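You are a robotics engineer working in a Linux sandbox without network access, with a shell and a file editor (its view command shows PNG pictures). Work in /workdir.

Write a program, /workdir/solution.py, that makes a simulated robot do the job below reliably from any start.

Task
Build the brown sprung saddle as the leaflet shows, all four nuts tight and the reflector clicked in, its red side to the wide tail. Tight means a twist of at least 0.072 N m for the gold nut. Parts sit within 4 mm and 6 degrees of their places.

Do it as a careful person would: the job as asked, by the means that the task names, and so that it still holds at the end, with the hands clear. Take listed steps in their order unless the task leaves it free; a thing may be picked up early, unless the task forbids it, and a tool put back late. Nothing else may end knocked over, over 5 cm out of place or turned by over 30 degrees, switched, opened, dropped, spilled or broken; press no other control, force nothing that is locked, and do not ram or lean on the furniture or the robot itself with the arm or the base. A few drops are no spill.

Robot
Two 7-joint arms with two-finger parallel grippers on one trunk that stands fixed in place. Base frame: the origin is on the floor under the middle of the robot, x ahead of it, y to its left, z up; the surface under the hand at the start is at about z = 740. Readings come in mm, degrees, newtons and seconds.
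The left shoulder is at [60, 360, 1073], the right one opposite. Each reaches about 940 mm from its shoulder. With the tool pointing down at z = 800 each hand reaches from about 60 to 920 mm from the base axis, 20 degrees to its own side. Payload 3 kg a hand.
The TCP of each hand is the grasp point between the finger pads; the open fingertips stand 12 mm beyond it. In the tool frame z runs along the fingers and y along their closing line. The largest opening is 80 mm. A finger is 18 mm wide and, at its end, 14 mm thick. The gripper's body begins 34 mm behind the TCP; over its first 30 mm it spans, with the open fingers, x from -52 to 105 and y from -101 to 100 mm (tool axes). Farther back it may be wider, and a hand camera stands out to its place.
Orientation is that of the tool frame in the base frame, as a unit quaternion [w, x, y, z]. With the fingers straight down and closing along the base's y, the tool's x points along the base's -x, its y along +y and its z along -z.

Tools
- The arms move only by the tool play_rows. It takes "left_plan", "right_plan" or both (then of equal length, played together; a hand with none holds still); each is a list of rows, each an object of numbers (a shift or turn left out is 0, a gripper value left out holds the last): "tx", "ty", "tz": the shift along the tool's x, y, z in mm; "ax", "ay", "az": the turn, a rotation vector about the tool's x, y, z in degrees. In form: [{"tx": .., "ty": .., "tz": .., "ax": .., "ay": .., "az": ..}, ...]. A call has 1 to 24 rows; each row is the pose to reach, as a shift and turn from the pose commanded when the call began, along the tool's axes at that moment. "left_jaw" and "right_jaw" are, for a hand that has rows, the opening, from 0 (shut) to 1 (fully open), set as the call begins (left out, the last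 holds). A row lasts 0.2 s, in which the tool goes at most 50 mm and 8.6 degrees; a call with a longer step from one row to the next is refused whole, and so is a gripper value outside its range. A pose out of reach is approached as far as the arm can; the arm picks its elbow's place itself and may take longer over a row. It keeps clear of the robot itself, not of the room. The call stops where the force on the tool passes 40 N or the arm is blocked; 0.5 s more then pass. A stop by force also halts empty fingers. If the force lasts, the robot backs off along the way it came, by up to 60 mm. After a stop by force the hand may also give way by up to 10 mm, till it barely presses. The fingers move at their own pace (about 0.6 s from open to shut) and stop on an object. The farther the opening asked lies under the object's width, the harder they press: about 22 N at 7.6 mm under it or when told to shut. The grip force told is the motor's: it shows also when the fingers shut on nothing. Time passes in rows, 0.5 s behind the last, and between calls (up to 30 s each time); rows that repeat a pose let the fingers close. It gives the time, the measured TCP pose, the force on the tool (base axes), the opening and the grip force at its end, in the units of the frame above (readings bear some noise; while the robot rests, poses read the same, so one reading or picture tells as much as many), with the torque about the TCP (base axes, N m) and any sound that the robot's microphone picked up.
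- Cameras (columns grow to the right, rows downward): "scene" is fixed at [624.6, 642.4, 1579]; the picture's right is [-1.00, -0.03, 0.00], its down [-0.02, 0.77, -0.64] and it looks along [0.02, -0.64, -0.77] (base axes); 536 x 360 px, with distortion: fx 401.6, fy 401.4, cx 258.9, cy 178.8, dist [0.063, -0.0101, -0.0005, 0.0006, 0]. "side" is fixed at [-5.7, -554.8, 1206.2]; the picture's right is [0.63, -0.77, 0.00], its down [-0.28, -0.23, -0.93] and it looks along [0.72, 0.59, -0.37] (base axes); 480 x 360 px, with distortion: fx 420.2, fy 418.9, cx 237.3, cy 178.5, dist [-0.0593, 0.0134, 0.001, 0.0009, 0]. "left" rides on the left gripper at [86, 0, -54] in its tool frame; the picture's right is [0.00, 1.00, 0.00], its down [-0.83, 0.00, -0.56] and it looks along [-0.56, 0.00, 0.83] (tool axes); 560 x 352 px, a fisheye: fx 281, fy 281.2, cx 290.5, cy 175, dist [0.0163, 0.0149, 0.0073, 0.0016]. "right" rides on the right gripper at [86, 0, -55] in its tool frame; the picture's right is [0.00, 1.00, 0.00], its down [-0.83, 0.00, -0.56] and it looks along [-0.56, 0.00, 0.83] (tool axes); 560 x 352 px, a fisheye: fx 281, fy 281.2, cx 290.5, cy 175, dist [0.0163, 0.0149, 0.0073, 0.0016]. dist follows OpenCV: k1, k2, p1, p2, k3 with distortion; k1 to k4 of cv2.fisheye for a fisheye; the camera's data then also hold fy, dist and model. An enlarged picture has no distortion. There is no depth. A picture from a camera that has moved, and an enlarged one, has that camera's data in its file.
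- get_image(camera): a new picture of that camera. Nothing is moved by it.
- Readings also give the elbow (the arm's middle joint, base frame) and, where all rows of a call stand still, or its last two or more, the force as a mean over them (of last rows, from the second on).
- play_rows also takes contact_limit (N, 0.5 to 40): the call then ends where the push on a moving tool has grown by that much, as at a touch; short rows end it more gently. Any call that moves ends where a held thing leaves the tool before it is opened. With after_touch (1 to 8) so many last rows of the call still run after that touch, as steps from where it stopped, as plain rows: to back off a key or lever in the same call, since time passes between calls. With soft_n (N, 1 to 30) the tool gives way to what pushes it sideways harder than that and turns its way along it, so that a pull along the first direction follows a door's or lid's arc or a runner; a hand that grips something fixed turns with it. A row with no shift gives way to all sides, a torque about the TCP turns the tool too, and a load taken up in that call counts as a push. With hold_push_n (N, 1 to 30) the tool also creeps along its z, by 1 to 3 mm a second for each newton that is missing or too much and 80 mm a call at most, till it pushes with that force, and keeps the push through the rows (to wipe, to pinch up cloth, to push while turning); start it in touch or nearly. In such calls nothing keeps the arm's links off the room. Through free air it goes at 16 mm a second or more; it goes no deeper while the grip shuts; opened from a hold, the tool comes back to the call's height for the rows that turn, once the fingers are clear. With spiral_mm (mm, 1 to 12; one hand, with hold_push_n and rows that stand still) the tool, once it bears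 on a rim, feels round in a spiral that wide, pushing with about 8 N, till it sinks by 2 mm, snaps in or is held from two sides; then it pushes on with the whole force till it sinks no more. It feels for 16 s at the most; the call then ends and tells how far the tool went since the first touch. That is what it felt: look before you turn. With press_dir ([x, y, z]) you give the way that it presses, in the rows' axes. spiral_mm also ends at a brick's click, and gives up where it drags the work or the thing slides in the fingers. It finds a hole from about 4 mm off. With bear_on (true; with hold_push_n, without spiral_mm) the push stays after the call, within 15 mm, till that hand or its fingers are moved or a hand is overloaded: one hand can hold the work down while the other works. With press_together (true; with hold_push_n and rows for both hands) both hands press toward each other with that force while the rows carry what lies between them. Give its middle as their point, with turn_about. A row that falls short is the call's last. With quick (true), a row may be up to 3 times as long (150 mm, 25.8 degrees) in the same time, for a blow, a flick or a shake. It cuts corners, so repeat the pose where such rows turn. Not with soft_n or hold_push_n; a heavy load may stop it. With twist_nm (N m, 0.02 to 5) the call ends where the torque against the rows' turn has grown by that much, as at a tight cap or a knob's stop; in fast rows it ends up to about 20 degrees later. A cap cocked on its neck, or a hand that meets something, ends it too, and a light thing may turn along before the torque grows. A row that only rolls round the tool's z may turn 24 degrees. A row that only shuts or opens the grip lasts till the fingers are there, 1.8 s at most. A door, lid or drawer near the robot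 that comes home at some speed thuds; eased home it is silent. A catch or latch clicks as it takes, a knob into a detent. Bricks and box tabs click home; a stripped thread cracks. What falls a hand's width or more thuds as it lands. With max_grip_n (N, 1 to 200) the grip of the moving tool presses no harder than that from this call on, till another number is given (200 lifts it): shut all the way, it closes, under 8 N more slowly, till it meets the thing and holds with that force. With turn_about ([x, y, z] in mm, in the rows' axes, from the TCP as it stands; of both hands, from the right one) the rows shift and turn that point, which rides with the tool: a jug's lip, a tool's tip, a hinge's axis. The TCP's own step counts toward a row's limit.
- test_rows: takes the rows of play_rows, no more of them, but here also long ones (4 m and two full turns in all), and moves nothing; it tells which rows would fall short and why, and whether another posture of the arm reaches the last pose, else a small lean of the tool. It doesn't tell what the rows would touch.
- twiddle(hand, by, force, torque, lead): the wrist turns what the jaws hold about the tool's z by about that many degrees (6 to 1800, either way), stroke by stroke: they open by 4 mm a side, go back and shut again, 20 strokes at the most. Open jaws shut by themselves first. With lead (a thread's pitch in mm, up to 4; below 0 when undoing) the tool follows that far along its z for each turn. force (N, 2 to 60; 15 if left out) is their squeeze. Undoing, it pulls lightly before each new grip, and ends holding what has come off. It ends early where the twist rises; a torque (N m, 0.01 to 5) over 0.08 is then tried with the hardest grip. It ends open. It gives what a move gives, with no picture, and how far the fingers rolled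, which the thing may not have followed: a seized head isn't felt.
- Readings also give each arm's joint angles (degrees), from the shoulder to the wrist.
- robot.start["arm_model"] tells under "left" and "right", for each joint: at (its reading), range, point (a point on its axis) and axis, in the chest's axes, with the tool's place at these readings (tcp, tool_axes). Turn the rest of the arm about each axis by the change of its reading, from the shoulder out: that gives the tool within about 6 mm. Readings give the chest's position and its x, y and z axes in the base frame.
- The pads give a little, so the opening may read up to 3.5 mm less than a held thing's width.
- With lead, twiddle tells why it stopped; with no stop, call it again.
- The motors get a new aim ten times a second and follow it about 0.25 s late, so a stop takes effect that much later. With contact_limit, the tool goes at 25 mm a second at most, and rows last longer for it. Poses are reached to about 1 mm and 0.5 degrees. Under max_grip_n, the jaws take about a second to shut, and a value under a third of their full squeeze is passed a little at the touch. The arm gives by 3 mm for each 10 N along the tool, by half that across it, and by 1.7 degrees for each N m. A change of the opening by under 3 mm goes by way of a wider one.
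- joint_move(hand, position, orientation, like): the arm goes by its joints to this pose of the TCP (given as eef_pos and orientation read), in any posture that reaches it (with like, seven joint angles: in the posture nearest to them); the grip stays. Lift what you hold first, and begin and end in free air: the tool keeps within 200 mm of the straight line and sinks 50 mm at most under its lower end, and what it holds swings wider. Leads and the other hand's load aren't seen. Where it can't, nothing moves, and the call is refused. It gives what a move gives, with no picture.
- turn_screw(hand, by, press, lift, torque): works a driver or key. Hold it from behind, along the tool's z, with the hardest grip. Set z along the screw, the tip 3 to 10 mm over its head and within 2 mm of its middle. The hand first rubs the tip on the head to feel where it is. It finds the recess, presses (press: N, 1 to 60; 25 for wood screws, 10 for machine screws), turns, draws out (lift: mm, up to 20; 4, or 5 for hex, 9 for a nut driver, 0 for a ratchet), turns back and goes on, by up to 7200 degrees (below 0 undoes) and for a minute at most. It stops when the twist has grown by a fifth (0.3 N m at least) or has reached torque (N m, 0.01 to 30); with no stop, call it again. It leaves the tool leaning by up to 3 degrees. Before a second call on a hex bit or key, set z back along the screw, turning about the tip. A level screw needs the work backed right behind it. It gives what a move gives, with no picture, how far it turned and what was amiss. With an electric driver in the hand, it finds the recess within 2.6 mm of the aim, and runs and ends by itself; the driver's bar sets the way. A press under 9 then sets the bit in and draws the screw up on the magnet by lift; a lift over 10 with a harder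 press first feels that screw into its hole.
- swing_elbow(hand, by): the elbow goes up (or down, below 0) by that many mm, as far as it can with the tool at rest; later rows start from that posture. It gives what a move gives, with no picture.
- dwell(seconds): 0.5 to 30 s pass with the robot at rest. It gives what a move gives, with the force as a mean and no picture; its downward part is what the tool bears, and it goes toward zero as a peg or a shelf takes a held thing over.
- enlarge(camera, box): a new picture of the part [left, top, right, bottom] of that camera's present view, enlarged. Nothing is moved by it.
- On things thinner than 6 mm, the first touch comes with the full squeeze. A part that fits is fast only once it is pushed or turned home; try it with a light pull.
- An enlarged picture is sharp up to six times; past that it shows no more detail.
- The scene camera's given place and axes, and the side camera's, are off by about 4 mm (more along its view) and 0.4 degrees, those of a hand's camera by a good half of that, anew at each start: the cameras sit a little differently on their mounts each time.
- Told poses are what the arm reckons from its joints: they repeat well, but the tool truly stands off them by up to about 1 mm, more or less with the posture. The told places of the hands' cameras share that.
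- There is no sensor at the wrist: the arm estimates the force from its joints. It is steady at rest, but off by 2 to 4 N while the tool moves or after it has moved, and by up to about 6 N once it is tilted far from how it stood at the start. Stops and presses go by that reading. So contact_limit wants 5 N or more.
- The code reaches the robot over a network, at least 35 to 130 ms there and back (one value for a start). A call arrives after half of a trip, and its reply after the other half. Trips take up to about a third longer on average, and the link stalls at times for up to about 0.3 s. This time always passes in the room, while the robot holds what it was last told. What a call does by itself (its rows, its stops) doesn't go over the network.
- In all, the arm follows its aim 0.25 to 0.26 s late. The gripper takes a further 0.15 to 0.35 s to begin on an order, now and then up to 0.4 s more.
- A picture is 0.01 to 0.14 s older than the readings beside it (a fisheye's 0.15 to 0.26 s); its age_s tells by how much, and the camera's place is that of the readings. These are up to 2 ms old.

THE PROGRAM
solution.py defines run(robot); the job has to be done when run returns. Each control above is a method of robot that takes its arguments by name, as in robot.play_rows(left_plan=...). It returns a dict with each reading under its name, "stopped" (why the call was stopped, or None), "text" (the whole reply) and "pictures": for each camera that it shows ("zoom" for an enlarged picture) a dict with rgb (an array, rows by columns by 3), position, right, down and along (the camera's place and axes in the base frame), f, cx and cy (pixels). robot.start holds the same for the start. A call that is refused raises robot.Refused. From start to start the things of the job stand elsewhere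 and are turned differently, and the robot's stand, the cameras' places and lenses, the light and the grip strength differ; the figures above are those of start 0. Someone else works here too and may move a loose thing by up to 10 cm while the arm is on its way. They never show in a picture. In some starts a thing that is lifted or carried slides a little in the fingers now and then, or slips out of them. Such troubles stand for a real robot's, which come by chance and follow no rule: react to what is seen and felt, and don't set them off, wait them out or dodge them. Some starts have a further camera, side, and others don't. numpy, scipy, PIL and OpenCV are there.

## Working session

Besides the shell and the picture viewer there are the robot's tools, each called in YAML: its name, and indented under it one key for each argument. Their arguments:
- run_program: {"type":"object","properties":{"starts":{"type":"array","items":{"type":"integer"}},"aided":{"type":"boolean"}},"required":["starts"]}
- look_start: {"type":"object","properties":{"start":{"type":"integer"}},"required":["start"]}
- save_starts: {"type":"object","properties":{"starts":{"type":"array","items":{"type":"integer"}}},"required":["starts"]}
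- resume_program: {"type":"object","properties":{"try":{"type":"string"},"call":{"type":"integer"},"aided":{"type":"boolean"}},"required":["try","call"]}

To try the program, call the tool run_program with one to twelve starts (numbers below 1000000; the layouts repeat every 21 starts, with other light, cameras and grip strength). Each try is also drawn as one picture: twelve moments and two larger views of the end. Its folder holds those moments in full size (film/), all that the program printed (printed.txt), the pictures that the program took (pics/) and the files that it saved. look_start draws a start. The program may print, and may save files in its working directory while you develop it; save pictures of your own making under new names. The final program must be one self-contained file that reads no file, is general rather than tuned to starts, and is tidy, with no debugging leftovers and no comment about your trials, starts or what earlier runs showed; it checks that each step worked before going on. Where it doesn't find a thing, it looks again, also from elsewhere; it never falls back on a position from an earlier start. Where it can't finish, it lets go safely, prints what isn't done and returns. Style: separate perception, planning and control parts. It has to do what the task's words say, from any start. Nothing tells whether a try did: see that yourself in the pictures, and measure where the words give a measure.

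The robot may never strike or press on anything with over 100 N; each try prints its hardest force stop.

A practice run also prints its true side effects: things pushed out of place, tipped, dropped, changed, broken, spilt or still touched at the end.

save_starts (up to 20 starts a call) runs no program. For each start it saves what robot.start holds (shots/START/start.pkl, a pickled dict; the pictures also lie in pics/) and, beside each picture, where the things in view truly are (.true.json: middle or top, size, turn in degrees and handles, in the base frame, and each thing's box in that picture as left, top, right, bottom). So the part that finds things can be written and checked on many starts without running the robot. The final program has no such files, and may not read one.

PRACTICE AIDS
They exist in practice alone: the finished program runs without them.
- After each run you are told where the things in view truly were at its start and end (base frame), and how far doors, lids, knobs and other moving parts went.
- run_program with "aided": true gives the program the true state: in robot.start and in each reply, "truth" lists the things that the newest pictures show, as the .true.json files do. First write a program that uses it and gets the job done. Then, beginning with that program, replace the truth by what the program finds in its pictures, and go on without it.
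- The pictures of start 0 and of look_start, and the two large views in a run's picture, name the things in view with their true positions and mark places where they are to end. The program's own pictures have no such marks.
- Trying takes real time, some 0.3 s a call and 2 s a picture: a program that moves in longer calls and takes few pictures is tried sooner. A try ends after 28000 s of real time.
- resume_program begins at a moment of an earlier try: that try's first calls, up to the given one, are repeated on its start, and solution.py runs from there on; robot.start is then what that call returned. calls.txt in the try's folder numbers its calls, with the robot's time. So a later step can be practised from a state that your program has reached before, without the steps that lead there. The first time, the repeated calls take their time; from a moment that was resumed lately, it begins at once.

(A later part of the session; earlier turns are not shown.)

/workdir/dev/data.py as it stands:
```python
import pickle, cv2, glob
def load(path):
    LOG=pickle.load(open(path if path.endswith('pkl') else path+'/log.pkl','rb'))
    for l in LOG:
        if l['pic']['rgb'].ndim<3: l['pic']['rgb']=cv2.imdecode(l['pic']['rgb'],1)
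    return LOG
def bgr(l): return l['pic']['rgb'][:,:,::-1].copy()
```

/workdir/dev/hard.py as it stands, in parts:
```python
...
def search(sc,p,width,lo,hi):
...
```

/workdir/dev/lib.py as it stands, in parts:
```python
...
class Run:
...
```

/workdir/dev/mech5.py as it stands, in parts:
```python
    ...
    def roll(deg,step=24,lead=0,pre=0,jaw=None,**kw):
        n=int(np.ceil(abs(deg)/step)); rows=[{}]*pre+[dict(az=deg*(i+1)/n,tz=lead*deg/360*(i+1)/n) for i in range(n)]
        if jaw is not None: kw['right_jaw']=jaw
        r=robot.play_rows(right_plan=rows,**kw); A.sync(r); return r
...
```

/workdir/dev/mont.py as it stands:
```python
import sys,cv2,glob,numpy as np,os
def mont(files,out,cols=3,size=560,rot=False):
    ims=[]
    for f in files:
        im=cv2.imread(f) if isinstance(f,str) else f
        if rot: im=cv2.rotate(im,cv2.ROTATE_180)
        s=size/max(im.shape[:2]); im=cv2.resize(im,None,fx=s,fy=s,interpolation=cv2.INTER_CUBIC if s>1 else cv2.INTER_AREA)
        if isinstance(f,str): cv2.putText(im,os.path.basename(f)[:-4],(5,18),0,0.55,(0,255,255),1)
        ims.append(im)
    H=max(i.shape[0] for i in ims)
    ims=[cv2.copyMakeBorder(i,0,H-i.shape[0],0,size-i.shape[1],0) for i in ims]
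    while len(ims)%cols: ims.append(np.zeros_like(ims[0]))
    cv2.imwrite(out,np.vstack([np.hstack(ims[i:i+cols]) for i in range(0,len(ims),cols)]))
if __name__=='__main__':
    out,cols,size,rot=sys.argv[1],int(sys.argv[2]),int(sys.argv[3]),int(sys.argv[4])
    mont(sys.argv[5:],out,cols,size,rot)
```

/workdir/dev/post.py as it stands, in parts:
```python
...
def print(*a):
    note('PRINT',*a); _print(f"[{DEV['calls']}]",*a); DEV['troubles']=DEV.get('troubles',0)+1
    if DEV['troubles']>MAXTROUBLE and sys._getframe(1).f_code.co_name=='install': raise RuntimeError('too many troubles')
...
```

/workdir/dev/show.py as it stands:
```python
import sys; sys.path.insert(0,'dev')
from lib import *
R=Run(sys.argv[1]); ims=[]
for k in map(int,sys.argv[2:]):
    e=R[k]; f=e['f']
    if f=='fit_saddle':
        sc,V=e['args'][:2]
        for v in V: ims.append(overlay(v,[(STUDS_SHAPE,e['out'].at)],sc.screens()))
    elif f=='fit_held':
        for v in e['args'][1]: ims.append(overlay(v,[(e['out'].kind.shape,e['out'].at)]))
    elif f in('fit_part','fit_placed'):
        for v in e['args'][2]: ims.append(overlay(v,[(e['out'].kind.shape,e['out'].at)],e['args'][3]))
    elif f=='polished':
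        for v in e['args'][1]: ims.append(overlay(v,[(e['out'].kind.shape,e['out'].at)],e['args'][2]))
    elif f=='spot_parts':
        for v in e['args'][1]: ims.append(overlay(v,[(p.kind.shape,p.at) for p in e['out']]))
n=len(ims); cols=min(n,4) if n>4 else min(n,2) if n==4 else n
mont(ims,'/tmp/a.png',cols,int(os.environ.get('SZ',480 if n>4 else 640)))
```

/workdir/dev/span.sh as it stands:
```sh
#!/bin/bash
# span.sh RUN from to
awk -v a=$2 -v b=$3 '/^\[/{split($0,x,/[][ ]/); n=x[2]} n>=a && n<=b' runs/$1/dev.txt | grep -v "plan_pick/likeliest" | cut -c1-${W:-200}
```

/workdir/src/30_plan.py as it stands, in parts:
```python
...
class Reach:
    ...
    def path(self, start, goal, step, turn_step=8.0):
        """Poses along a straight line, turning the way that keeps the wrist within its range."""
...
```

```bash
cd /workdir; cat > /tmp/t.py <<'E'
import sys; sys.path.insert(0,'dev')
from lib import *
R=Run('023_start12')
for m in R.moves:
    if 85<=m[0]<=90 and m[1]=='play_rows': print(m[0],m[2],{k:v for k,v in m[3].items() if k.startswith('left') and k[5:8] in('eef','ori','con','gri','joi','elb')})
for k in (30,33):
    print([(t['name'],t['centre'],t['tilt']) for t in R.log[k]['truth'] if 'spring' in t['name']])
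E
python3 /tmp/t.py; grep -n "^\[8[67] " runs/023_start12/dev.txt | cut -c1-250; ls runs/023_start12 runs/023_start12/film; sed -n 84,92p runs/023_start12/calls.txt | cut -c1-200; SZ=420 python3 dev/show.py 023_start12 24 30
```

```text
85 {'left_plan': ({'tx': 1.218, 'ty': -0.205, 'tz': 6.874, 'ax': 0.504, 'ay': 0.368, 'az': 0.105}, 2), 'contact_limit': 12} {'left_eef_pos': [524.7, -55.3, 873.0], 'left_orientation': [0.069, 0.0, 0.998, -0.003], 'left_contact_force': [0.5, -0.9, 1.1], 'left_gripper_width': 42.2, 'left_grip_force': 34.3, 'left_joint angles': [31.5, 26.5, 11.0, 115.5, -18.1, 33.5, 55.9], 'left_elbow': [234.2, 234.9, 1320.1], "left joints allow a turn about the tool's z of": [290.0, -110.0]}
86 {'left_plan': ({'tx': -9.003, 'ty': -0.391, 'tz': -64.799, 'ax': 0.0, 'ay': -0.0, 'az': 0.0}, 14), 'contact_limit': 20} {'left_eef_pos': [524.4, -54.1, 938.1], 'left_orientation': [0.066, 0.0, 0.998, -0.005], 'left_contact_force': [0.3, -0.8, -2.0], 'left_gripper_width': 42.2, 'left_grip_force': 34.3, 'left_joint angles': [29.7, 19.7, 13.3, 115.1, -14.0, 40.5, 52.3], 'left_elbow': [209.1, 253.1, 1344.0], "left joints allow a turn about the tool's z of": [290.0, -70.0]}
87 {'left_plan': ({'tx': 56.813, 'ty': 353.417, 'tz': 124.238, 'ax': 0.138, 'ay': 0.129, 'az': -0.069}, 16)} {'left_eef_pos': [485.1, 298.2, 812.1], 'left_orientation': [0.063, 0.0, 0.998, -0.006], 'left_contact_force': [0.7, -1.2, 2.0], 'left_gripper_width': 8.0, 'left_grip_force': 3.8, 'left_joint angles': [10.3, 12.9, -1.8, 154.4, -0.2, 5.5, 8.8], 'left_elbow': [209.0, 336.1, 1363.1], "left joints allow a turn about the tool's z of": [270.0, -160.0]}
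88 {'left_plan': ({'tx': -1.673, 'ty': -0.159, 'tz': -13.202, 'ax': 0.0, 'ay': 0.0, 'az': -0.0}, 6)} {'left_eef_pos': [484.3, 298.2, 824.7], 'left_orientation': [0.063, -0.002, 0.998, -0.006], 'left_contact_force': [0.1, -1.0, -0.4], 'left_gripper_width': 14.8, 'left_grip_force': 0.0, 'left_joint angles': [10.3, 10.3, -1.9, 154.9, -0.2, 7.5, 8.9], 'left_elbow': [196.0, 338.0, 1368.8], "left joints allow a turn about the tool's z of": [270.0, -160.0]}
89 {'left_plan': ({'tx': -14.038, 'ty': 48.993, 'tz': -54.003, 'ax': -0.688, 'ay': 7.224, 'az': -0.0}, 5), 'left_jaw': 1.0} {'left_eef_pos': [490.5, 347.6, 879.3], 'left_orientation': [0.0, 0.0, 1.0, -0.001], 'left_contact_force': [0.1, -0.3, 0.8], 'left_gripper_width': 79.8, 'left_grip_force': 0.1, 'left_joint angles': [5.2, 1.3, -3.5, 150.7, 0.4, 27.9, 1.3], 'left_elbow': [150.1, 356.9, 1386.9], "left joints allow a turn about the tool's z of": [210.0, -110.0]}
[('wide coil spring', [530.0, 55.0, 853.0], 0), ('large spring cap', [414.0, 159.0, 749.0], 14), ('wide coil spring', [523.0, -30.0, 938.0], 1), ('large spring cap', [516.0, 222.0, 758.0], 0), ('slim coil spring', [413.0, -52.0, 763.0], 0), ('small spring cap', [407.0, -282.0, 746.0], 0), ('slim coil spring', [474.0, -286.0, 775.0], 0), ('small spring cap', [552.0, -196.0, 761.0], 23)]
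[('wide coil spring', [530.0, 55.0, 853.0], 0), ('large spring cap', [414.0, 159.0, 749.0], 14), ('wide coil spring', [484.0, 295.0, 775.0], 0), ('large spring cap', [516.0, 222.0, 758.0], 0), ('slim coil spring', [413.0, -52.0, 763.0], 0), ('small spring cap', [407.0, -282.0, 746.0], 0), ('slim coil spring', [474.0, -286.0, 775.0], 0), ('small spring cap', [552.0, -196.0, 761.0], 23)]
80:[86 202s]    ease True short [-0.3  1.2 -0.3] F [0.3, -0.8, -2.0] w 42.2
81:[86 202s] PRINT wide spring: it does not go down onto its seat
82:[87 206s]     reply ['heard: thud', 'stopped in row 16 (left hand): the force on the tool passed its limit at 40 N (the readings are from after the stop); the commanded pose is now the me']  {}
83:[87 206s] PRINT wide spring: it has slipped out of the fingers
runs/023_start12:
calls.txt
dev.txt
film
film.png
log.pkl
pics
printed.txt
solution.py

runs/023_start12/film:
00_0s.png
01_62s.png
02_107s.png
03_182s.png
04_276s.png
05_390s.png
06_547s.png
07_749s.png
08_976s.png
09_1202s.png
10_1405s.png
11_1582s.png
84 197.2 s play_rows
85 198.4 s play_rows
86 201.8 s play_rows
87 206.0 s play_rows
88 207.9 s play_rows
89 210.5 s play_rows
90 210.7 s enlarge
91 212.6 s play_rows
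92 212.7 s enlarge
```

View /tmp/a.png

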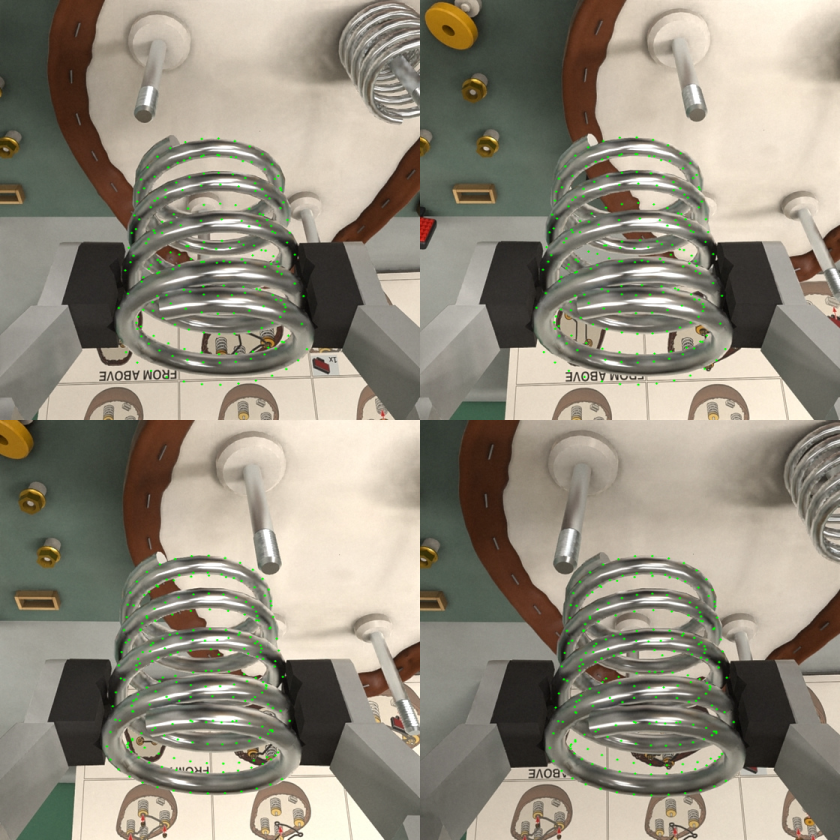

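```bash
cd /workdir; cat > solution.py <<'E'
import numpy as np
from scipy.spatial.transform import Rotation
def run(robot):
    s=robot.start
    R=Rotation.from_quat(np.roll(s['left_orientation'],-1)).as_matrix(); p0=np.array(s['left_eef_pos'])
    end=R@np.array([56.813,353.417,124.238]); print(p0,p0+end)
    top=end*[1,1,0]+[0,0,12]
    pts=[np.array([0,0,12.])]*2+[np.array([0,0,12.])+(top-[0,0,12])*k/8 for k in range(1,9)]+[top]+[top+(end-top)*k/4 for k in range(1,5)]+[end]
    r=robot.play_rows(left_plan=[dict(zip(('tx','ty','tz'),(R.T@p).tolist())) for p in pts]); print(r['text'])
    robot.get_image(camera='left')
E
```

```text
(no output)
```

resume_program:
  try: "023_start12"
  call: 86
  aided: true

```text
start 12: the program ran to its end; ended at 206 s after 2 calls; force stops 1, the hardest at 40 N; side effects: sprung spring1 is still touched; picture: runs/024_start12/film.png
truly, at the start (base frame, mm): wide coil spring middle [409.0, 300.0, 769.0], turned 1.0 degrees; large spring cap middle [414.0, 159.0, 749.0], turned -9.0 degrees; wide coil spring middle [572.0, 354.0, 775.0], turned -151.0 degrees; large spring cap middle [516.0, 222.0, 758.0], turned 19.0 degrees; slim coil spring middle [413.0, -52.0, 763.0], turned 70.0 degrees; small spring cap middle [407.0, -282.0, 746.0], turned 34.0 degrees; slim coil spring middle [474.0, -286.0, 775.0], turned -134.0 degrees; small spring cap middle [552.0, -195.0, 761.0], turned -171.0 degrees; rail frame middle [665.0, 245.0, 770.0], turned -90.0 degrees; gold nut middle [600.0, -190.0, 768.0], turned -90.0 degrees; gold nut middle [600.0, -245.0, 768.0], turned -73.0 degrees; gold nut middle [652.0, -190.0, 768.0], turned -56.0 degrees; gold nut middle [652.0, -245.0, 768.0], turned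 -39.0 degrees; tail reflector middle [737.0, -280.0, 772.0], turned -104.0 degrees; brown saddle middle [590.0, 0.0, 825.0], turned -90.0 degrees
truly, at the end (base frame, mm): wide coil spring middle [530.0, 55.0, 853.0], turned -3.0 degrees; large spring cap middle [414.0, 159.0, 749.0], turned -9.0 degrees; wide coil spring middle [487.0, 297.0, 775.0], turned -153.0 degrees; large spring cap middle [516.0, 222.0, 758.0], turned 19.0 degrees; slim coil spring middle [413.0, -52.0, 763.0], turned 70.0 degrees; small spring cap middle [407.0, -282.0, 746.0], turned 34.0 degrees; slim coil spring middle [474.0, -286.0, 775.0], turned -134.0 degrees; small spring cap middle [552.0, -196.0, 761.0], turned -171.0 degrees; rail frame middle [665.0, 245.0, 770.0], turned -90.0 degrees; gold nut middle [600.0, -190.0, 768.0], turned -90.0 degrees; gold nut middle [600.0, -245.0, 768.0], turned -73.0 degrees; gold nut middle [652.0, -190.0, 768.0], turned -56.0 degrees; gold nut middle [652.0, -245.0, 768.0], turned -39.0 degrees; tail reflector middle [737.0, -280.0, 772.0], turned -104.0 degrees; brown saddle middle [590.0, 0.0, 825.0], turned -90.0 degrees; saddle work board middle [590.0, 0.0, 777.0], turned -90.0 degrees
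[524.3 -54.3 938.1] [483.87143852 297.72476857 803.89691794]
time: 205.7
left_eef_pos: [484.6, 297.7, 811.9]
left_orientation: [0.064, -0.001, 0.998, -0.007]
left_contact_force: [0.5, -1.9, 1.7]
left_torque: [0.12, 0.05, 0.1]
left_gripper_width: 6.1
left_grip_force: 7.4
left_joint angles: [9.7, 12.9, -1.2, 154.5, -0.5, 5.2, 9.0]
left_elbow: [209.2, 336.0, 1362.9]
right_eef_pos: [399.5, -449.0, 1112.2]
right_orientation: [0.0, 0.001, 1.0, 0.001]
right_contact_force: [-0.1, 1.1, 0.2]
right_torque: [-0.14, 0.1, -0.01]
right_gripper_width: 80.2
right_grip_force: 0.0
right_joint angles: [-1.7, -38.1, -11.2, 147.4, -7.1, 70.3, -8.0]
right_elbow: [-72.0, -372.0, 1372.1]
left joints allow a turn about the tool's z of: [270.0, -160.0]
chest position: [0.3, 0.0, 1073.2]
chest axes: [[1.0, -0.0001, -0.0001], [0.0001, 1.0, 0.0], [0.0001, 0.0, 1.0]]
heard: thud
stops so far: 1, the hardest at 40 N
stopped in row 16 (left hand): the force on the tool passed its limit at 40 N (the readings are from after the stop); the commanded pose is now the measured one
```

View /workdir/runs/024_start12/film.png

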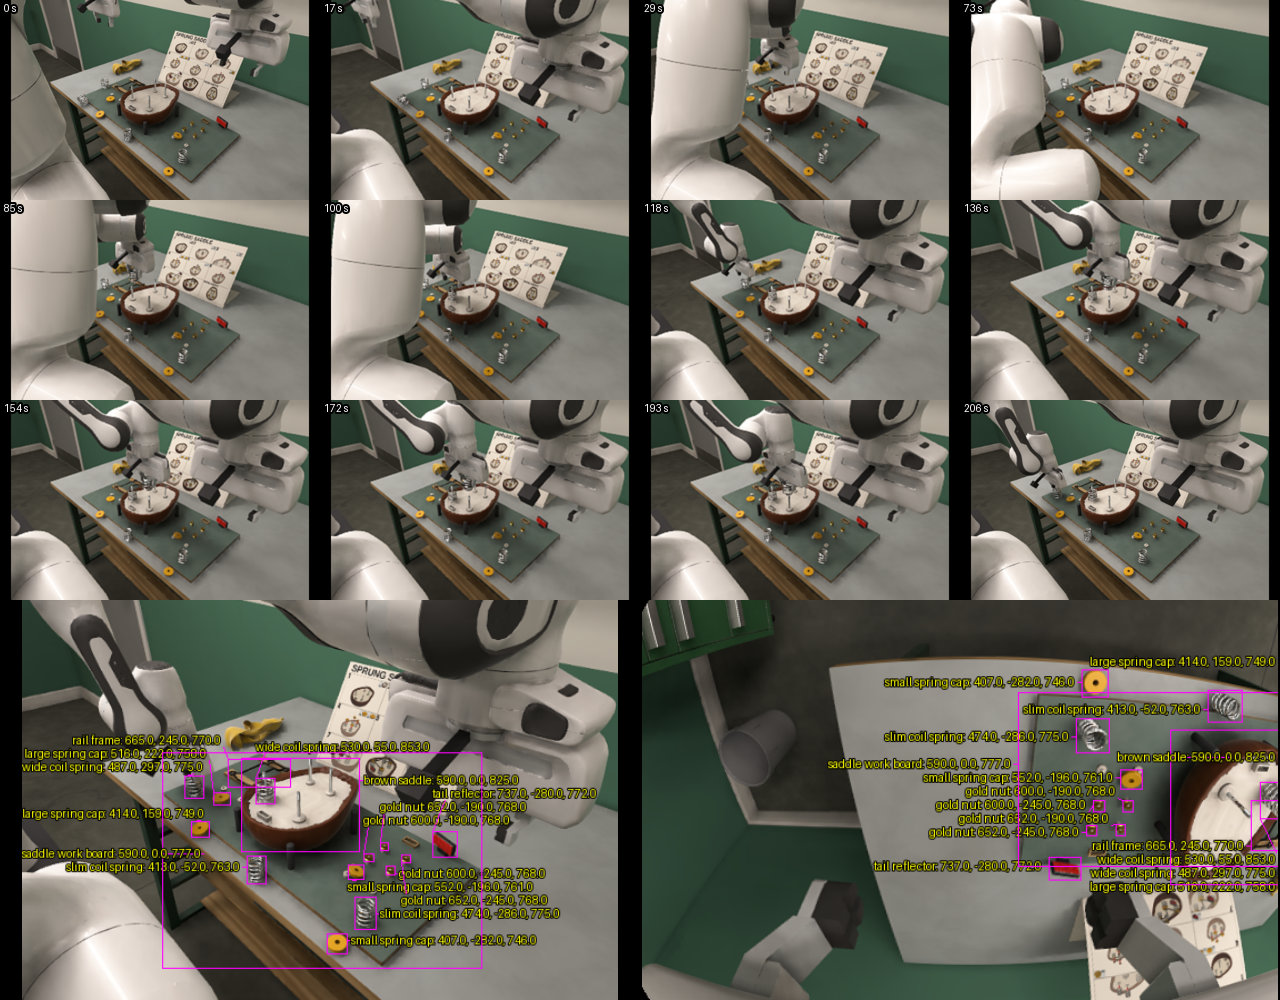

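```bash
cd /workdir; ls runs/024_start12/film runs/024_start12/pics
```

```text
runs/024_start12/film:
00_0s.png
01_17s.png
02_29s.png
03_73s.png
04_85s.png
05_100s.png
06_118s.png
07_136s.png
08_154s.png
09_172s.png
10_193s.png
11_206s.png

runs/024_start12/pics:
110_left.json
110_left.png
```

```bash
cd /workdir; cat > dev/errs.py <<'E'
import sys,re,glob,collections
import numpy as np
S=collections.defaultdict(list)
for f in sorted(sum((glob.glob(f'/workdir/runs/{p}*/dev.txt') for p in sys.argv[1:]),[])):
    for l in open(f):
        m=re.search(r'#(\d+) (fit_held|fit_saddle|fit_placed|fit_part|polished)/(\S+) .*?(wide spring|slim spring|large cap|small cap|rail frame|nut|reflector|moved).*sup ([\d.]+).* err \[([^\]]*)\]',l)
        if m and m[3]!='refit':
            kind=re.search(r'wide spring|slim spring|large cap|small cap|rail frame|nut|reflector',l); e=np.array(m[6].split(),float)
            S[m[2]+'/'+m[3],kind[0].split()[-1] if kind else ''].append((np.hypot(*e[:2]),abs(e[2]),float(m[5]),f.split('/')[-2]+'#'+m[1]))
for k,v in sorted(S.items()):
    a=np.array([x[:3] for x in v]); bad=[f"{x[3]}:{x[0]:.1f}/{x[1]:.1f}/{x[2]:.2f}" for x in v if x[0]>2.8 or x[1]>3]
    print(k,len(v),'xy med %.1f'%np.median(a[:,0]),'sup min %.2f med %.2f'%(a[:,2].min(),np.median(a[:,2])),' '.join(bad[:9]))
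E
python3 dev/errs.py 022 023; cat dev/heldtest.py; cat dev/par.sh
```

```text
('fit_held/line_up', 'cap') 56 xy med 1.0 sup min 0.53 med 0.73 022_start1#93:2.9/1.4/0.76 023_start14#72:2.9/0.4/0.63
('fit_held/line_up', 'frame') 14 xy med 1.0 sup min 0.50 med 0.66 
('fit_held/line_up', 'nut') 58 xy med 1.1 sup min 0.71 med 0.78 023_start40#142:2.9/1.1/0.78
('fit_held/line_up', 'reflector') 18 xy med 1.1 sup min 0.65 med 0.69 
('fit_held/line_up', 'spring') 62 xy med 1.3 sup min 0.42 med 0.66 023_start12#24:5.7/3.3/0.48 023_start12#26:6.2/4.0/0.48 023_start12#28:6.9/5.2/0.48 023_start12#30:7.1/3.7/0.48 023_start4#34:1.7/4.2/0.49
('fit_part/confirm', 'cap') 56 xy med 1.1 sup min 0.57 med 0.69 022_start1#95:3.4/1.0/0.69
('fit_part/confirm', 'frame') 14 xy med 0.8 sup min 0.42 med 0.60 
('fit_part/confirm', 'spring') 56 xy med 1.2 sup min 0.47 med 0.67 
('fit_part/pick_up', 'cap') 60 xy med 0.8 sup min 0.04 med 0.75 022_start1#86:3.4/0.3/0.64 022_start1#92:5.8/1.3/0.53 022_start11#54:84.4/0.5/0.04
('fit_part/pick_up', 'frame') 14 xy med 0.8 sup min 0.46 med 0.59 
('fit_part/pick_up', 'nut') 64 xy med 1.2 sup min 0.53 med 0.71 
('fit_part/pick_up', 'reflector') 22 xy med 1.0 sup min 0.13 med 0.60 022_start1#200:3.7/0.2/0.38 022_start1#212:3.5/1.1/0.49 023_start24#309:7.8/8.1/0.13
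('fit_part/pick_up', 'spring') 58 xy med 1.1 sup min 0.07 med 0.70 023_start12#23:2.5/3.3/0.50 023_start12#38:0.6/5.3/0.55 023_start17#22:56.4/0.7/0.07 023_start18#23:3.7/4.1/0.52 023_start4#33:1.7/5.0/0.54
('fit_placed/tighten', 'nut') 353 xy med 1.0 sup min 0.40 med 0.68 
('fit_saddle/<genexpr>', '') 28 xy med 1.0 sup min 0.48 med 0.58 
('fit_saddle/line_up', '') 208 xy med 0.9 sup min 0.36 med 0.70 023_start40#169:3.6/0.5/0.84
('polished/inspect', 'cap') 62 xy med 0.8 sup min 0.46 med 0.69 
('polished/inspect', 'frame') 14 xy med 0.9 sup min 0.52 med 0.62 
('polished/inspect', 'nut') 69 xy med 1.0 sup min 0.29 med 0.66 023_start31#89:117.7/6.8/0.29
('polished/inspect', 'reflector') 49 xy med 1.4 sup min 0.26 med 0.54 022_start11#210:24.6/18.5/0.37 023_start21#21:565.9/14.3/0.33 023_start21#98:363.2/3.0/0.29 023_start21#386:84.1/16.9/0.35 023_start21#392:173.6/96.4/0.26 023_start21#432:1.2/3.3/0.40 023_start21#544:180.0/73.7/0.30 023_start24#235:10.4/6.2/0.48 023_start24#307:5.1/8.0/0.31
('polished/inspect', 'spring') 69 xy med 1.0 sup min 0.36 med 0.64 023_start12#21:2.1/3.3/0.57 023_start12#36:0.9/5.2/0.62 023_start17#27:9.8/1.7/0.36 023_start17#52:4.8/1.7/0.46 023_start18#21:1.4/4.3/0.52 023_start4#21:695.7/1.6/0.62 023_start4#22:692.6/9.6/0.64 023_start4#31:1.7/5.1/0.61
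import sys,time; sys.path.insert(0,'dev')
import lib
from lib import *
part=int(os.environ.get('PART',0)); parts=int(os.environ.get('PARTS',1))
INFO={}
def near_or_far(fitted, guess, others):
    near = fitted(guess, False)
    wide = sorted((fitted(other, True) for other in others), key=lambda fit: -fit.support)
    far = max((fitted(fit.at, False) for fit in wide[:2]), key=lambda fit: fit.support)
    INFO.update(near=near,far=far)
    return far if far.support > 1.15 * near.support else near
lib.near_or_far=near_or_far
only=os.environ.get('KINDS','').split(',')
for n,d in enumerate(sorted(glob.glob('runs/02[1-9]_*'))):
    if n%parts!=part or not os.path.exists(d+'/log.pkl'): continue
    R=Run(d[5:])
    for k,l in enumerate(R.log):
        if l['f'] not in sys.argv[1:] or l['by']=='<genexpr>': continue
        e=R[k]; t0=time.time()
        if l['f']=='fit_held':
            if only[0] and e['out'].kind.name not in only: continue
            old=e['out']; new=fit_held(*e['args']); dt=time.time()-t0
            dd=(new.at-old.at)[:3,3]; ang=angle(new.at[:3,2],old.at[:3,2]); a,b=INFO['near'],INFO['far']
            print(d[5:],k,'held',old.kind.name,f'{old.support:.2f}->{new.support:.2f}',dd,f'{ang:.1f} t{dt:.1f} | near {a.support:.2f} far {b.support:.2f} apart {distance(a.at,b.at):.1f} {angle(a.at[:3,2],b.at[:3,2]):.0f}',flush=True)
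        else:
            old=e['out']; sc,V=e['args'][:2]; new=fit_saddle(sc,V); dt=time.time()-t0
            t=[t for t in e['truth'] if t['name']=='brown saddle']
            dd=(new.at-old.at)[:3,3]; ang=rotvec(new.at@inverse(old.at))[2]; a,b=INFO['near'],INFO['far']
            def er(f): return f"{(f.at[:3,3]-t[0]['centre']-[0,0,5]).round(1)} yaw {rotvec(f.at)[2]-t[0]['yaw']-90:.1f}" if t else ''
            if np.linalg.norm(dd)>1.2 or abs(ang)>0.7 or (distance(a.at,b.at)>2.5 and b.support>a.support): print(d[5:],k,l['by'],f'n {len(new.weights)} {old.support:.2f}->{new.support:.2f}',er(old),'->',er(new),f't{dt:.1f} | near {a.support:.2f} far {b.support:.2f} apart {distance(a.at,b.at):.1f}',flush=True)
#!/bin/bash
# runs a test in two halves
(PART=0 PARTS=2 OMP_NUM_THREADS=1 python3 "$@" > /tmp/par0.txt 2>&1 &
PART=1 PARTS=2 OMP_NUM_THREADS=1 python3 "$@" > /tmp/par1.txt 2>&1; wait); sort -V /tmp/par0.txt /tmp/par1.txt
```

```bash
cd /workdir; W=170 dev/span.sh 023_start24 835 977 | grep -v "^        \(large\|small\|nut\)" | head -90; W=170 dev/span.sh 023_start4 795 841
```

```text
[835 1500s] #213 fit_placed/tighten 0s nut [745.4 -85.8 893.1] tilt 0 sup 0.63 err [0.4 0.2 0.1] truetilt 0 dyaw -1 moved [ 0.  -0.4  0. ]
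[837 1503s]    ease True short [-0.  -0.1  0.8] F [0.6, -1.4, -1.0] w 24.4
[838 1504s]    jaws 12.2 grip 27.8 F [1.4, -0.5, -1.8] off [-0.   0.1  0.9]
[839 1506s]     reply ['stopped in row 3 (right hand): the torque grew by the amount asked; the commanded pose is now the measured one']  {'twist_nm': 0.2}
[839 1506s]    screw 60 step 4 got 7 T 0.14 F [0.0, -1.7, 0.0] w 12.5 off [0. 0. 0.]
[841 1509s] ========= reflector [-108.    0.   20.]
[845 1525s] #221 fit_part/refit 0s reflector [ 757.2 -375.6  771.7] tilt 0 sup 0.72 err [ 0.2  1.4 -0.3] truetilt 0 dyaw 0 moved [-0.7 -1.  -1. ]
[845 1525s] #222 spot_parts/inspect 5s 
        reflector [ 757.2 -375.6  771.7] tilt 0 sup 0.72 err [ 0.2  1.4 -0.3] truetilt 0 dyaw 0
[845 1525s] #223 polished/inspect 1s reflector [ 757.2 -375.6  771.7] tilt 0 sup 0.72 err [ 0.2  1.4 -0.3] truetilt 0 dyaw 0 moved [0. 0. 0.]
[845 1525s] #224 plan_pick/choose 0s [ 757.2 -375.6  771.7] cost 1.3 right lean 0 turn 41 str 617 griplean 0 skew 0 spare False
[847 1534s] #225 fit_part/pick_up 0s reflector [ 757.3 -376.   771.8] tilt 0 sup 0.73 err [ 0.3  1.  -0.2] truetilt 0 dyaw 0 moved [ 0.1 -0.4  0.1]
[849 1537s]    ease True short [-0.3  0.7  0.8] F [-0.1, -0.7, -1.0] w 67.6
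[850 1539s]    jaws 55.6 grip 28.3 F [0.2, -0.7, -1.1] off [-0.4  0.7  0.5]
[852 1545s]     reply ['heard: thud', 'stopped in row 17 (right hand): the held thing left the tool; the commanded pose is now the measured one']  {}
[852 1545s] PRINT reflector: it has slipped out of the fingers
[856 1558s] #233 fit_part/refit 0s reflector [ 679.  -257.5  773.7] tilt 6 sup 0.13 err [-0.  27.5  7.7] truetilt 66 dyaw 82 moved [0.5 0.9 1.6]
[856 1558s] #234 spot_parts/inspect 14s 
        reflector [ 681.2 -295.4  760.9] tilt 5 sup 0.47 err [  2.2 -10.4  -5.1] truetilt 66 dyaw 3
        reflector [ 729.3 -125.8  851.2] tilt 7 sup 0.30 err [ 50.3 159.2  85.2] truetilt 66 dyaw 31
        reflector [ 654.2 -130.5  856.2] tilt 3 sup 0.26 err [-24.8 154.5  90.2] truetilt 66 dyaw -88
[856 1558s] #235 polished/inspect 1s reflector [ 681.2 -295.2  759.8] tilt 5 sup 0.48 err [  2.2 -10.2  -6.2] truetilt 66 dyaw 3 moved [-0.1  0.2 -1.1]
[861 1598s] #244 fit_part/refit 0s reflector [725.  173.  760.9] tilt 93 sup 0.05 err [ 46.  458.   -5.1] truetilt 66 dyaw -171 moved [-2.1  0.8 -0.3]
[861 1598s] #245 spot_parts/inspect 0s 
[865 1616s] #253 fit_part/refit 0s reflector [960.3 393.1 760.3] tilt 15 sup 0.02 err [281.3 678.1  -5.7] truetilt 66 dyaw -7 moved [ 0.1 -2.  -1.1]
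[865 1616s] #254 spot_parts/inspect 3s 
[870 1640s] #261 fit_part/refit 0s reflector [ 467.1 -224.9  749. ] tilt 11 sup 0.02 err [-211.9   60.1  -17. ] truetilt 66 dyaw 72 moved [-3.7  0.6 -2.9]
[870 1640s] #262 spot_parts/inspect 2s 
        reflector [ 448.5 -298.7  745.8] tilt 90 sup 0.32 err [-230.5  -13.7  -20.2] truetilt 66 dyaw 70
[875 1664s] #269 fit_part/refit 0s reflector [874.8 386.2 760.8] tilt 18 sup 0.11 err [195.8 671.2  -5.2] truetilt 66 dyaw -41 moved [ 0.8 -0.3 -1.1]
[875 1664s] #270 spot_parts/inspect 4s 
[879 1682s] #276 fit_part/refit 0s reflector [915.5 382.5 775.5] tilt 20 sup 0.03 err [236.5 667.5   9.5] truetilt 66 dyaw -14 moved [0.4 1.3 1. ]
[879 1682s] #277 spot_parts/inspect 5s 
[884 1703s] #282 fit_part/refit 0s reflector [ 445.7 -298.8  742. ] tilt 96 sup 0.03 err [-233.3  -13.8  -24. ] truetilt 66 dyaw 72 moved [-2.8 -0.1 -3.8]
[884 1703s] #283 spot_parts/inspect 4s 
[888 1717s] #287 fit_part/refit 0s reflector [ 729.4 -124.6  850.8] tilt 7 sup 0.02 err [ 50.4 160.4  84.8] truetilt 66 dyaw 24 moved [ 0.1  1.2 -0.4]
[888 1717s] #288 spot_parts/inspect 3s 
[893 1734s] #291 fit_part/refit 0s reflector [735.   46.4 770.3] tilt 90 sup 0.10 err [ 56.  331.4   4.3] truetilt 66 dyaw -69 moved [-0.2 -5.1  1.8]
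[893 1734s] #292 spot_parts/inspect 0s 
[897 1744s] #294 fit_part/refit 0s reflector [ 653.8 -130.7  858.4] tilt 4 sup 0.05 err [-25.2 154.3  92.4] truetilt 66 dyaw -90 moved [-0.3 -0.2  2.2]
[897 1744s] #295 spot_parts/inspect 1s 
        reflector [738.  -92.2 854.4] tilt 5 sup 0.32 err [ 59.  192.8  88.4] truetilt 66 dyaw -29
[902 1758s] #297 fit_part/refit 0s reflector [738.3 -91.4 854.8] tilt 5 sup 0.00 err [ 59.3 193.6  88.8] truetilt 66 dyaw -31 moved [0.4 0.9 0.4]
[902 1758s] #298 spot_parts/inspect 2s 
[919 1784s] #299 spot_parts/_chart 28s 
        reflector [ 679.  -283.9  767. ] tilt 70 sup 0.45 err [-0.   1.1  1. ] truetilt 66 dyaw 27
[936 1838s] #300 spot_parts/_chart 30s 
        reflector [ 680.  -283.9  765.7] tilt 70 sup 0.43 err [ 1.   1.1 -0.3] truetilt 66 dyaw 27
        reflector [833.  395.  762.9] tilt 7 sup 0.34 err [154.  680.   -3.1] truetilt 66 dyaw -18
        reflector [ 817.2 -278.1  760.2] tilt 22 sup 0.29 err [138.2   6.9  -5.8] truetilt 66 dyaw -105
        reflector [756.2 -52.6 822.8] tilt 6 sup 0.38 err [ 77.2 232.4  56.8] truetilt 66 dyaw -109
[940 1873s] #305 fit_part/refit 0s reflector [ 681.7 -294.7  759.1] tilt 8 sup 0.19 err [ 2.7 -9.7 -6.9] truetilt 66 dyaw -3 moved [ 0.5  0.6 -0.7]
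[940 1873s] #306 spot_parts/inspect 3s 
        reflector [ 678. -280.  774.] tilt 11 sup 0.31 err [-1.  5.  8.] truetilt 66 dyaw -4
[940 1873s] #307 polished/inspect 1s reflector [ 678. -280.  774.] tilt 11 sup 0.31 err [-1.  5.  8.] truetilt 66 dyaw -4 moved [0. 0. 0.]
[940 1873s] #308 plan_pick/choose 0s [ 678. -280.  774.] cost 4.0 right lean 11 turn 103 str 529 griplean 0 skew 0 spare False
[942 1883s] #309 fit_part/pick_up 0s reflector [ 675.7 -277.9  774.1] tilt 11 sup 0.13 err [-3.3  7.1  8.1] truetilt 66 dyaw -4 moved [-2.3  2.1  0. ]
[942 1883s] PRINT reflector: it is not to be seen where it was
[946 1888s] #314 fit_part/refit 0s reflector [ 675.4 -277.8  774.7] tilt 15 sup 0.15 err [-3.6  7.2  8.7] truetilt 66 dyaw 2 moved [-2.7  2.2  0.7]
[946 1888s] #315 spot_parts/inspect 10s 
        reflector [ 678.6 -283.8  765.9] tilt 65 sup 0.51 err [-0.4  1.2 -0.1] truetilt 66 dyaw 22
        reflector [ 599.  -148.1  771.4] tilt 90 sup 0.27 err [-80.  136.9   5.4] truetilt 66 dyaw 93
[946 1888s] #316 polished/inspect 1s reflector [ 678.7 -284.4  766.2] tilt 68 sup 0.53 err [-0.3  0.6  0.2] truetilt 66 dyaw 26 moved [ 0.2 -0.7  0.3]
[946 1888s] #317 plan_pick/choose 2s [ 678.7 -284.4  766.2] cost 12.0 right lean 47 turn -66 str 602 griplean 20 skew 8 spare True
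[949 1908s] #318 fit_part/pick_up 0s reflector [ 679.  -284.9  766.2] tilt 67 sup 0.67 err [-0.   0.1  0.2] truetilt 66 dyaw 25 moved [ 0.2 -0.4 -0.1]
[951 1911s]    ease True short [-0.6  0.3 -0.3] F [-1.0, 0.3, -1.4] w 69.9
[952 1913s]    jaws 55.1 grip 27.9 F [-1.2, 0.5, -1.5] off [-0.6  0.3  0.1]
[955 1922s]     reply ["stopped in row 4 (right hand): the force on the tool changed by as much as was asked; the commanded pose now lies on the row's line, as far along 
[955 1922s]    ease False short [-0.1  1.3  8. ] F [0.1, 0.7, -0.5] w 55.1
[956 1923s]     reply ["stopped in row 2 (right hand): the force on the tool changed by as much as was asked; the commanded pose now lies on the row's line, as far along 
[956 1923s]    ease False short [0.  1.1 8. ] F [0.2, 0.7, -0.6] w 55.1
[962 1932s] #324 fit_part/refit 0s reflector [594.2 175.2 771.7] tilt 1 sup 0.47 err [ 1.2  1.2 -0.3] truetilt 0 dyaw 0 moved [ 1.2  0.1 -4.6]
[962 1932s] #325 spot_parts/inspect 2s 
        reflector [593.9 175.2 771.3] tilt 1 sup 0.53 err [ 0.9  1.2 -0.7] truetilt 0 dyaw 0
[962 1932s] #326 polished/inspect 1s reflector [593.9 175.2 771.3] tilt 1 sup 0.53 err [ 0.9  1.2 -0.7] truetilt 0 dyaw 0 moved [0. 0. 0.]
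[962 1932s] #327 plan_pick/choose 0s [593.9 175.2 771.3] cost 0.1 right lean 1 turn 1 str 675 griplean 0 skew 0 spare False
[964 1938s] #328 fit_part/pick_up 0s reflector [593.4 175.  771.7] tilt 1 sup 0.51 err [ 0.4  1.  -0.3] truetilt 0 dyaw 0 moved [-0.4 -0.2  0.4]
[966 1941s]    ease True short [-0.  -0.2  0.3] F [1.6, -0.4, 0.0] w 68.1
[967 1943s]    jaws 55.6 grip 27.8 F [1.0, -0.4, -0.1] off [ 0.1 -0.4  0. ]
[972 1950s] #329 fit_held/line_up 2s moved [-0.1 -0.  -0.3] axis [0.3 0.8 0. ] reflector [579.7 -74.5 875. ] tilt 1 sup 0.65 err [-0.3  0.5  0. ] truetilt 1 dyaw -0
[972 1950s] #330 fit_saddle/line_up 2s moved [ 1.2  1.6 -0.3] -2.1 sup 0.63 n 229 err [ 0.4  0.2 -0.1] yaw -3.4/-3.0
[974 1957s]     reply ['heard: snap', "stopped in row 7 (right hand): the force on the tool changed by as much as was asked; the commanded pose now lies on the row's line
[974 1957s]    ease False short [0.4 0.1 9.3] F [0.9, 0.1, -1.1] w 55.6
[977 1964s] PRINT The saddle is built.
[796 1465s]    ease True short [ 0.1 -0.2  0.4] F [-2.6, 0.8, 3.0] w 23.5
[797 1466s]    jaws 11.9 grip 35.7 F [-2.5, 1.1, 1.9] off [ 0.2 -0.3  0.4]
[798 1467s]     reply ['stopped in row 2 (right hand): the torque grew by the amount asked; the commanded pose is now the measured one']  {'twist_nm': 0.2}
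[798 1467s]    screw 60 step 4 got 2 T -0.12 F [-1.6, 1.3, 1.0] w 11.9 off [0. 0. 0.]
[800 1470s] ========= reflector [-108.    0.   20.]
[804 1479s] #210 fit_part/refit 0s reflector [ 867.2 -398.8  759.7] tilt 2 sup 0.45 err [ 0.2  0.2 -0.3] truetilt 0 dyaw -0 moved [-0.4  0.1  0.5]
[804 1479s] #211 spot_parts/inspect 5s 
        reflector [ 867.1 -399.1  759.7] tilt 1 sup 0.64 err [ 0.1 -0.1 -0.3] truetilt 0 dyaw 0
[804 1479s] #212 polished/inspect 1s reflector [ 867.1 -399.1  759.7] tilt 1 sup 0.64 err [ 0.1 -0.1 -0.3] truetilt 0 dyaw 0 moved [0. 0. 0.]
[804 1479s] #213 plan_pick/choose 2s [ 867.1 -399.1  759.7] cost 9.5 right lean 10 turn -9 str 695 griplean 10 skew 0 spare True
[806 1490s] #214 fit_part/pick_up 0s reflector [ 866.8 -399.4  759.8] tilt 0 sup 0.25 err [-0.2 -0.4 -0.2] truetilt 0 dyaw 0 moved [-0.3 -0.2  0.1]
[806 1490s] PRINT reflector: it is not to be seen where it was
[811 1503s] #222 fit_part/refit 0s reflector [ 866.6 -398.9  759.3] tilt 1 sup 0.61 err [-0.4  0.1 -0.7] truetilt 0 dyaw 0 moved [-0.5  0.2 -0.4]
[811 1503s] #223 spot_parts/inspect 12s 
        reflector [ 848.7 -363.6  749.7] tilt 11 sup 0.30 err [-18.3  35.4 -10.3] truetilt 0 dyaw -81
        reflector [ 848.8 -436.9  751.5] tilt 14 sup 0.36 err [-18.2 -37.9  -8.5] truetilt 0 dyaw -80
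        reflector [ 866.6 -398.9  759.3] tilt 1 sup 0.61 err [-0.4  0.1 -0.7] truetilt 0 dyaw 0
[811 1503s] #224 polished/inspect 1s reflector [ 848.8 -367.9  750.1] tilt 13 sup 0.41 err [-18.2  31.1  -9.9] truetilt 0 dyaw -81 moved [ 0.1 -4.2  0.4]
[811 1503s] #225 polished/inspect 1s reflector [ 848.2 -434.2  749.4] tilt 14 sup 0.37 err [-18.8 -35.2 -10.6] truetilt 0 dyaw -81 moved [-0.6  2.7 -2.1]
[811 1503s] #226 polished/inspect 1s reflector [ 866.6 -398.9  759.4] tilt 1 sup 0.61 err [-0.4  0.1 -0.6] truetilt 0 dyaw 0 moved [ 0. -0.  0.]
[811 1503s] #227 plan_pick/choose 2s [ 866.6 -398.9  759.4] cost 8.9 right lean 10 turn 171 str 695 griplean 10 skew 0 spare True
[813 1522s] #228 fit_part/pick_up 0s reflector [ 866.6 -399.   759.5] tilt 0 sup 0.61 err [-0.4  0.  -0.5] truetilt 0 dyaw 0 moved [-0.  -0.   0.1]
[815 1525s]    ease True short [-0.1 -0.7  0. ] F [-1.3, 1.0, 1.6] w 23.5
[816 1526s]    jaws 10.4 grip 36.1 F [0.1, 1.2, 1.8] off [-0.1 -0.7  0.1]
[820 1536s]    ease True short [-0.9 -1.6  3.4] F [-4.9, -2.6, 8.2] w 10.4
[826 1547s] #236 fit_part/refit 0s reflector [594.  121.6 771.9] tilt 1 sup 0.49 err [-0.  -0.4 -0.1] truetilt 0 dyaw -0 moved [0.9 0.2 0.5]
[826 1547s] #237 spot_parts/inspect 2s 
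        reflector [593.5 121.6 771.4] tilt 1 sup 0.57 err [-0.5 -0.4 -0.6] truetilt 0 dyaw 0
[826 1547s] #238 polished/inspect 1s reflector [593.5 121.6 771.4] tilt 1 sup 0.57 err [-0.5 -0.4 -0.6] truetilt 0 dyaw 0 moved [0. 0. 0.]
[826 1547s] #239 plan_pick/choose 0s [593.5 121.6 771.4] cost 0.1 right lean 1 turn 0 str 639 griplean 0 skew 0 spare False
[828 1552s] #240 fit_part/pick_up 0s reflector [593.4 121.5 771.6] tilt 2 sup 0.52 err [-0.6 -0.5 -0.4] truetilt 0 dyaw 0 moved [-0.1 -0.1  0.2]
[830 1555s]    ease True short [-0.3 -0.3 -0.4] F [-3.1, -0.1, 2.1] w 67.9
[831 1557s]    jaws 55.4 grip 36.3 F [-3.2, -0.2, 1.9] off [-0.3 -0.3 -0.5]
[836 1564s] #241 fit_held/line_up 2s moved [ 0.  -0.1 -0.8] axis [0.1 0.3 0. ] reflector [ 580.1 -123.1  875.6] tilt 0 sup 0.69 err [-0.9 -1.1 -0.4] truetilt 1 dyaw 0
[836 1564s] #242 fit_saddle/line_up 2s moved [ 0.2  1.5 -0.1] -0.5 sup 0.69 n 225 err [-0.8  0.5 -0.1] yaw -2.6/-3.0
[838 1572s]     reply ['heard: snap', "stopped in row 7 (right hand): the force on the tool changed by as much as was asked; the commanded pose now lies on the row's line
[838 1572s]    ease False short [ 0.2 -0.3  8.8] F [-0.7, -0.2, 0.7] w 55.4
[841 1578s] PRINT The saddle is built.
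```

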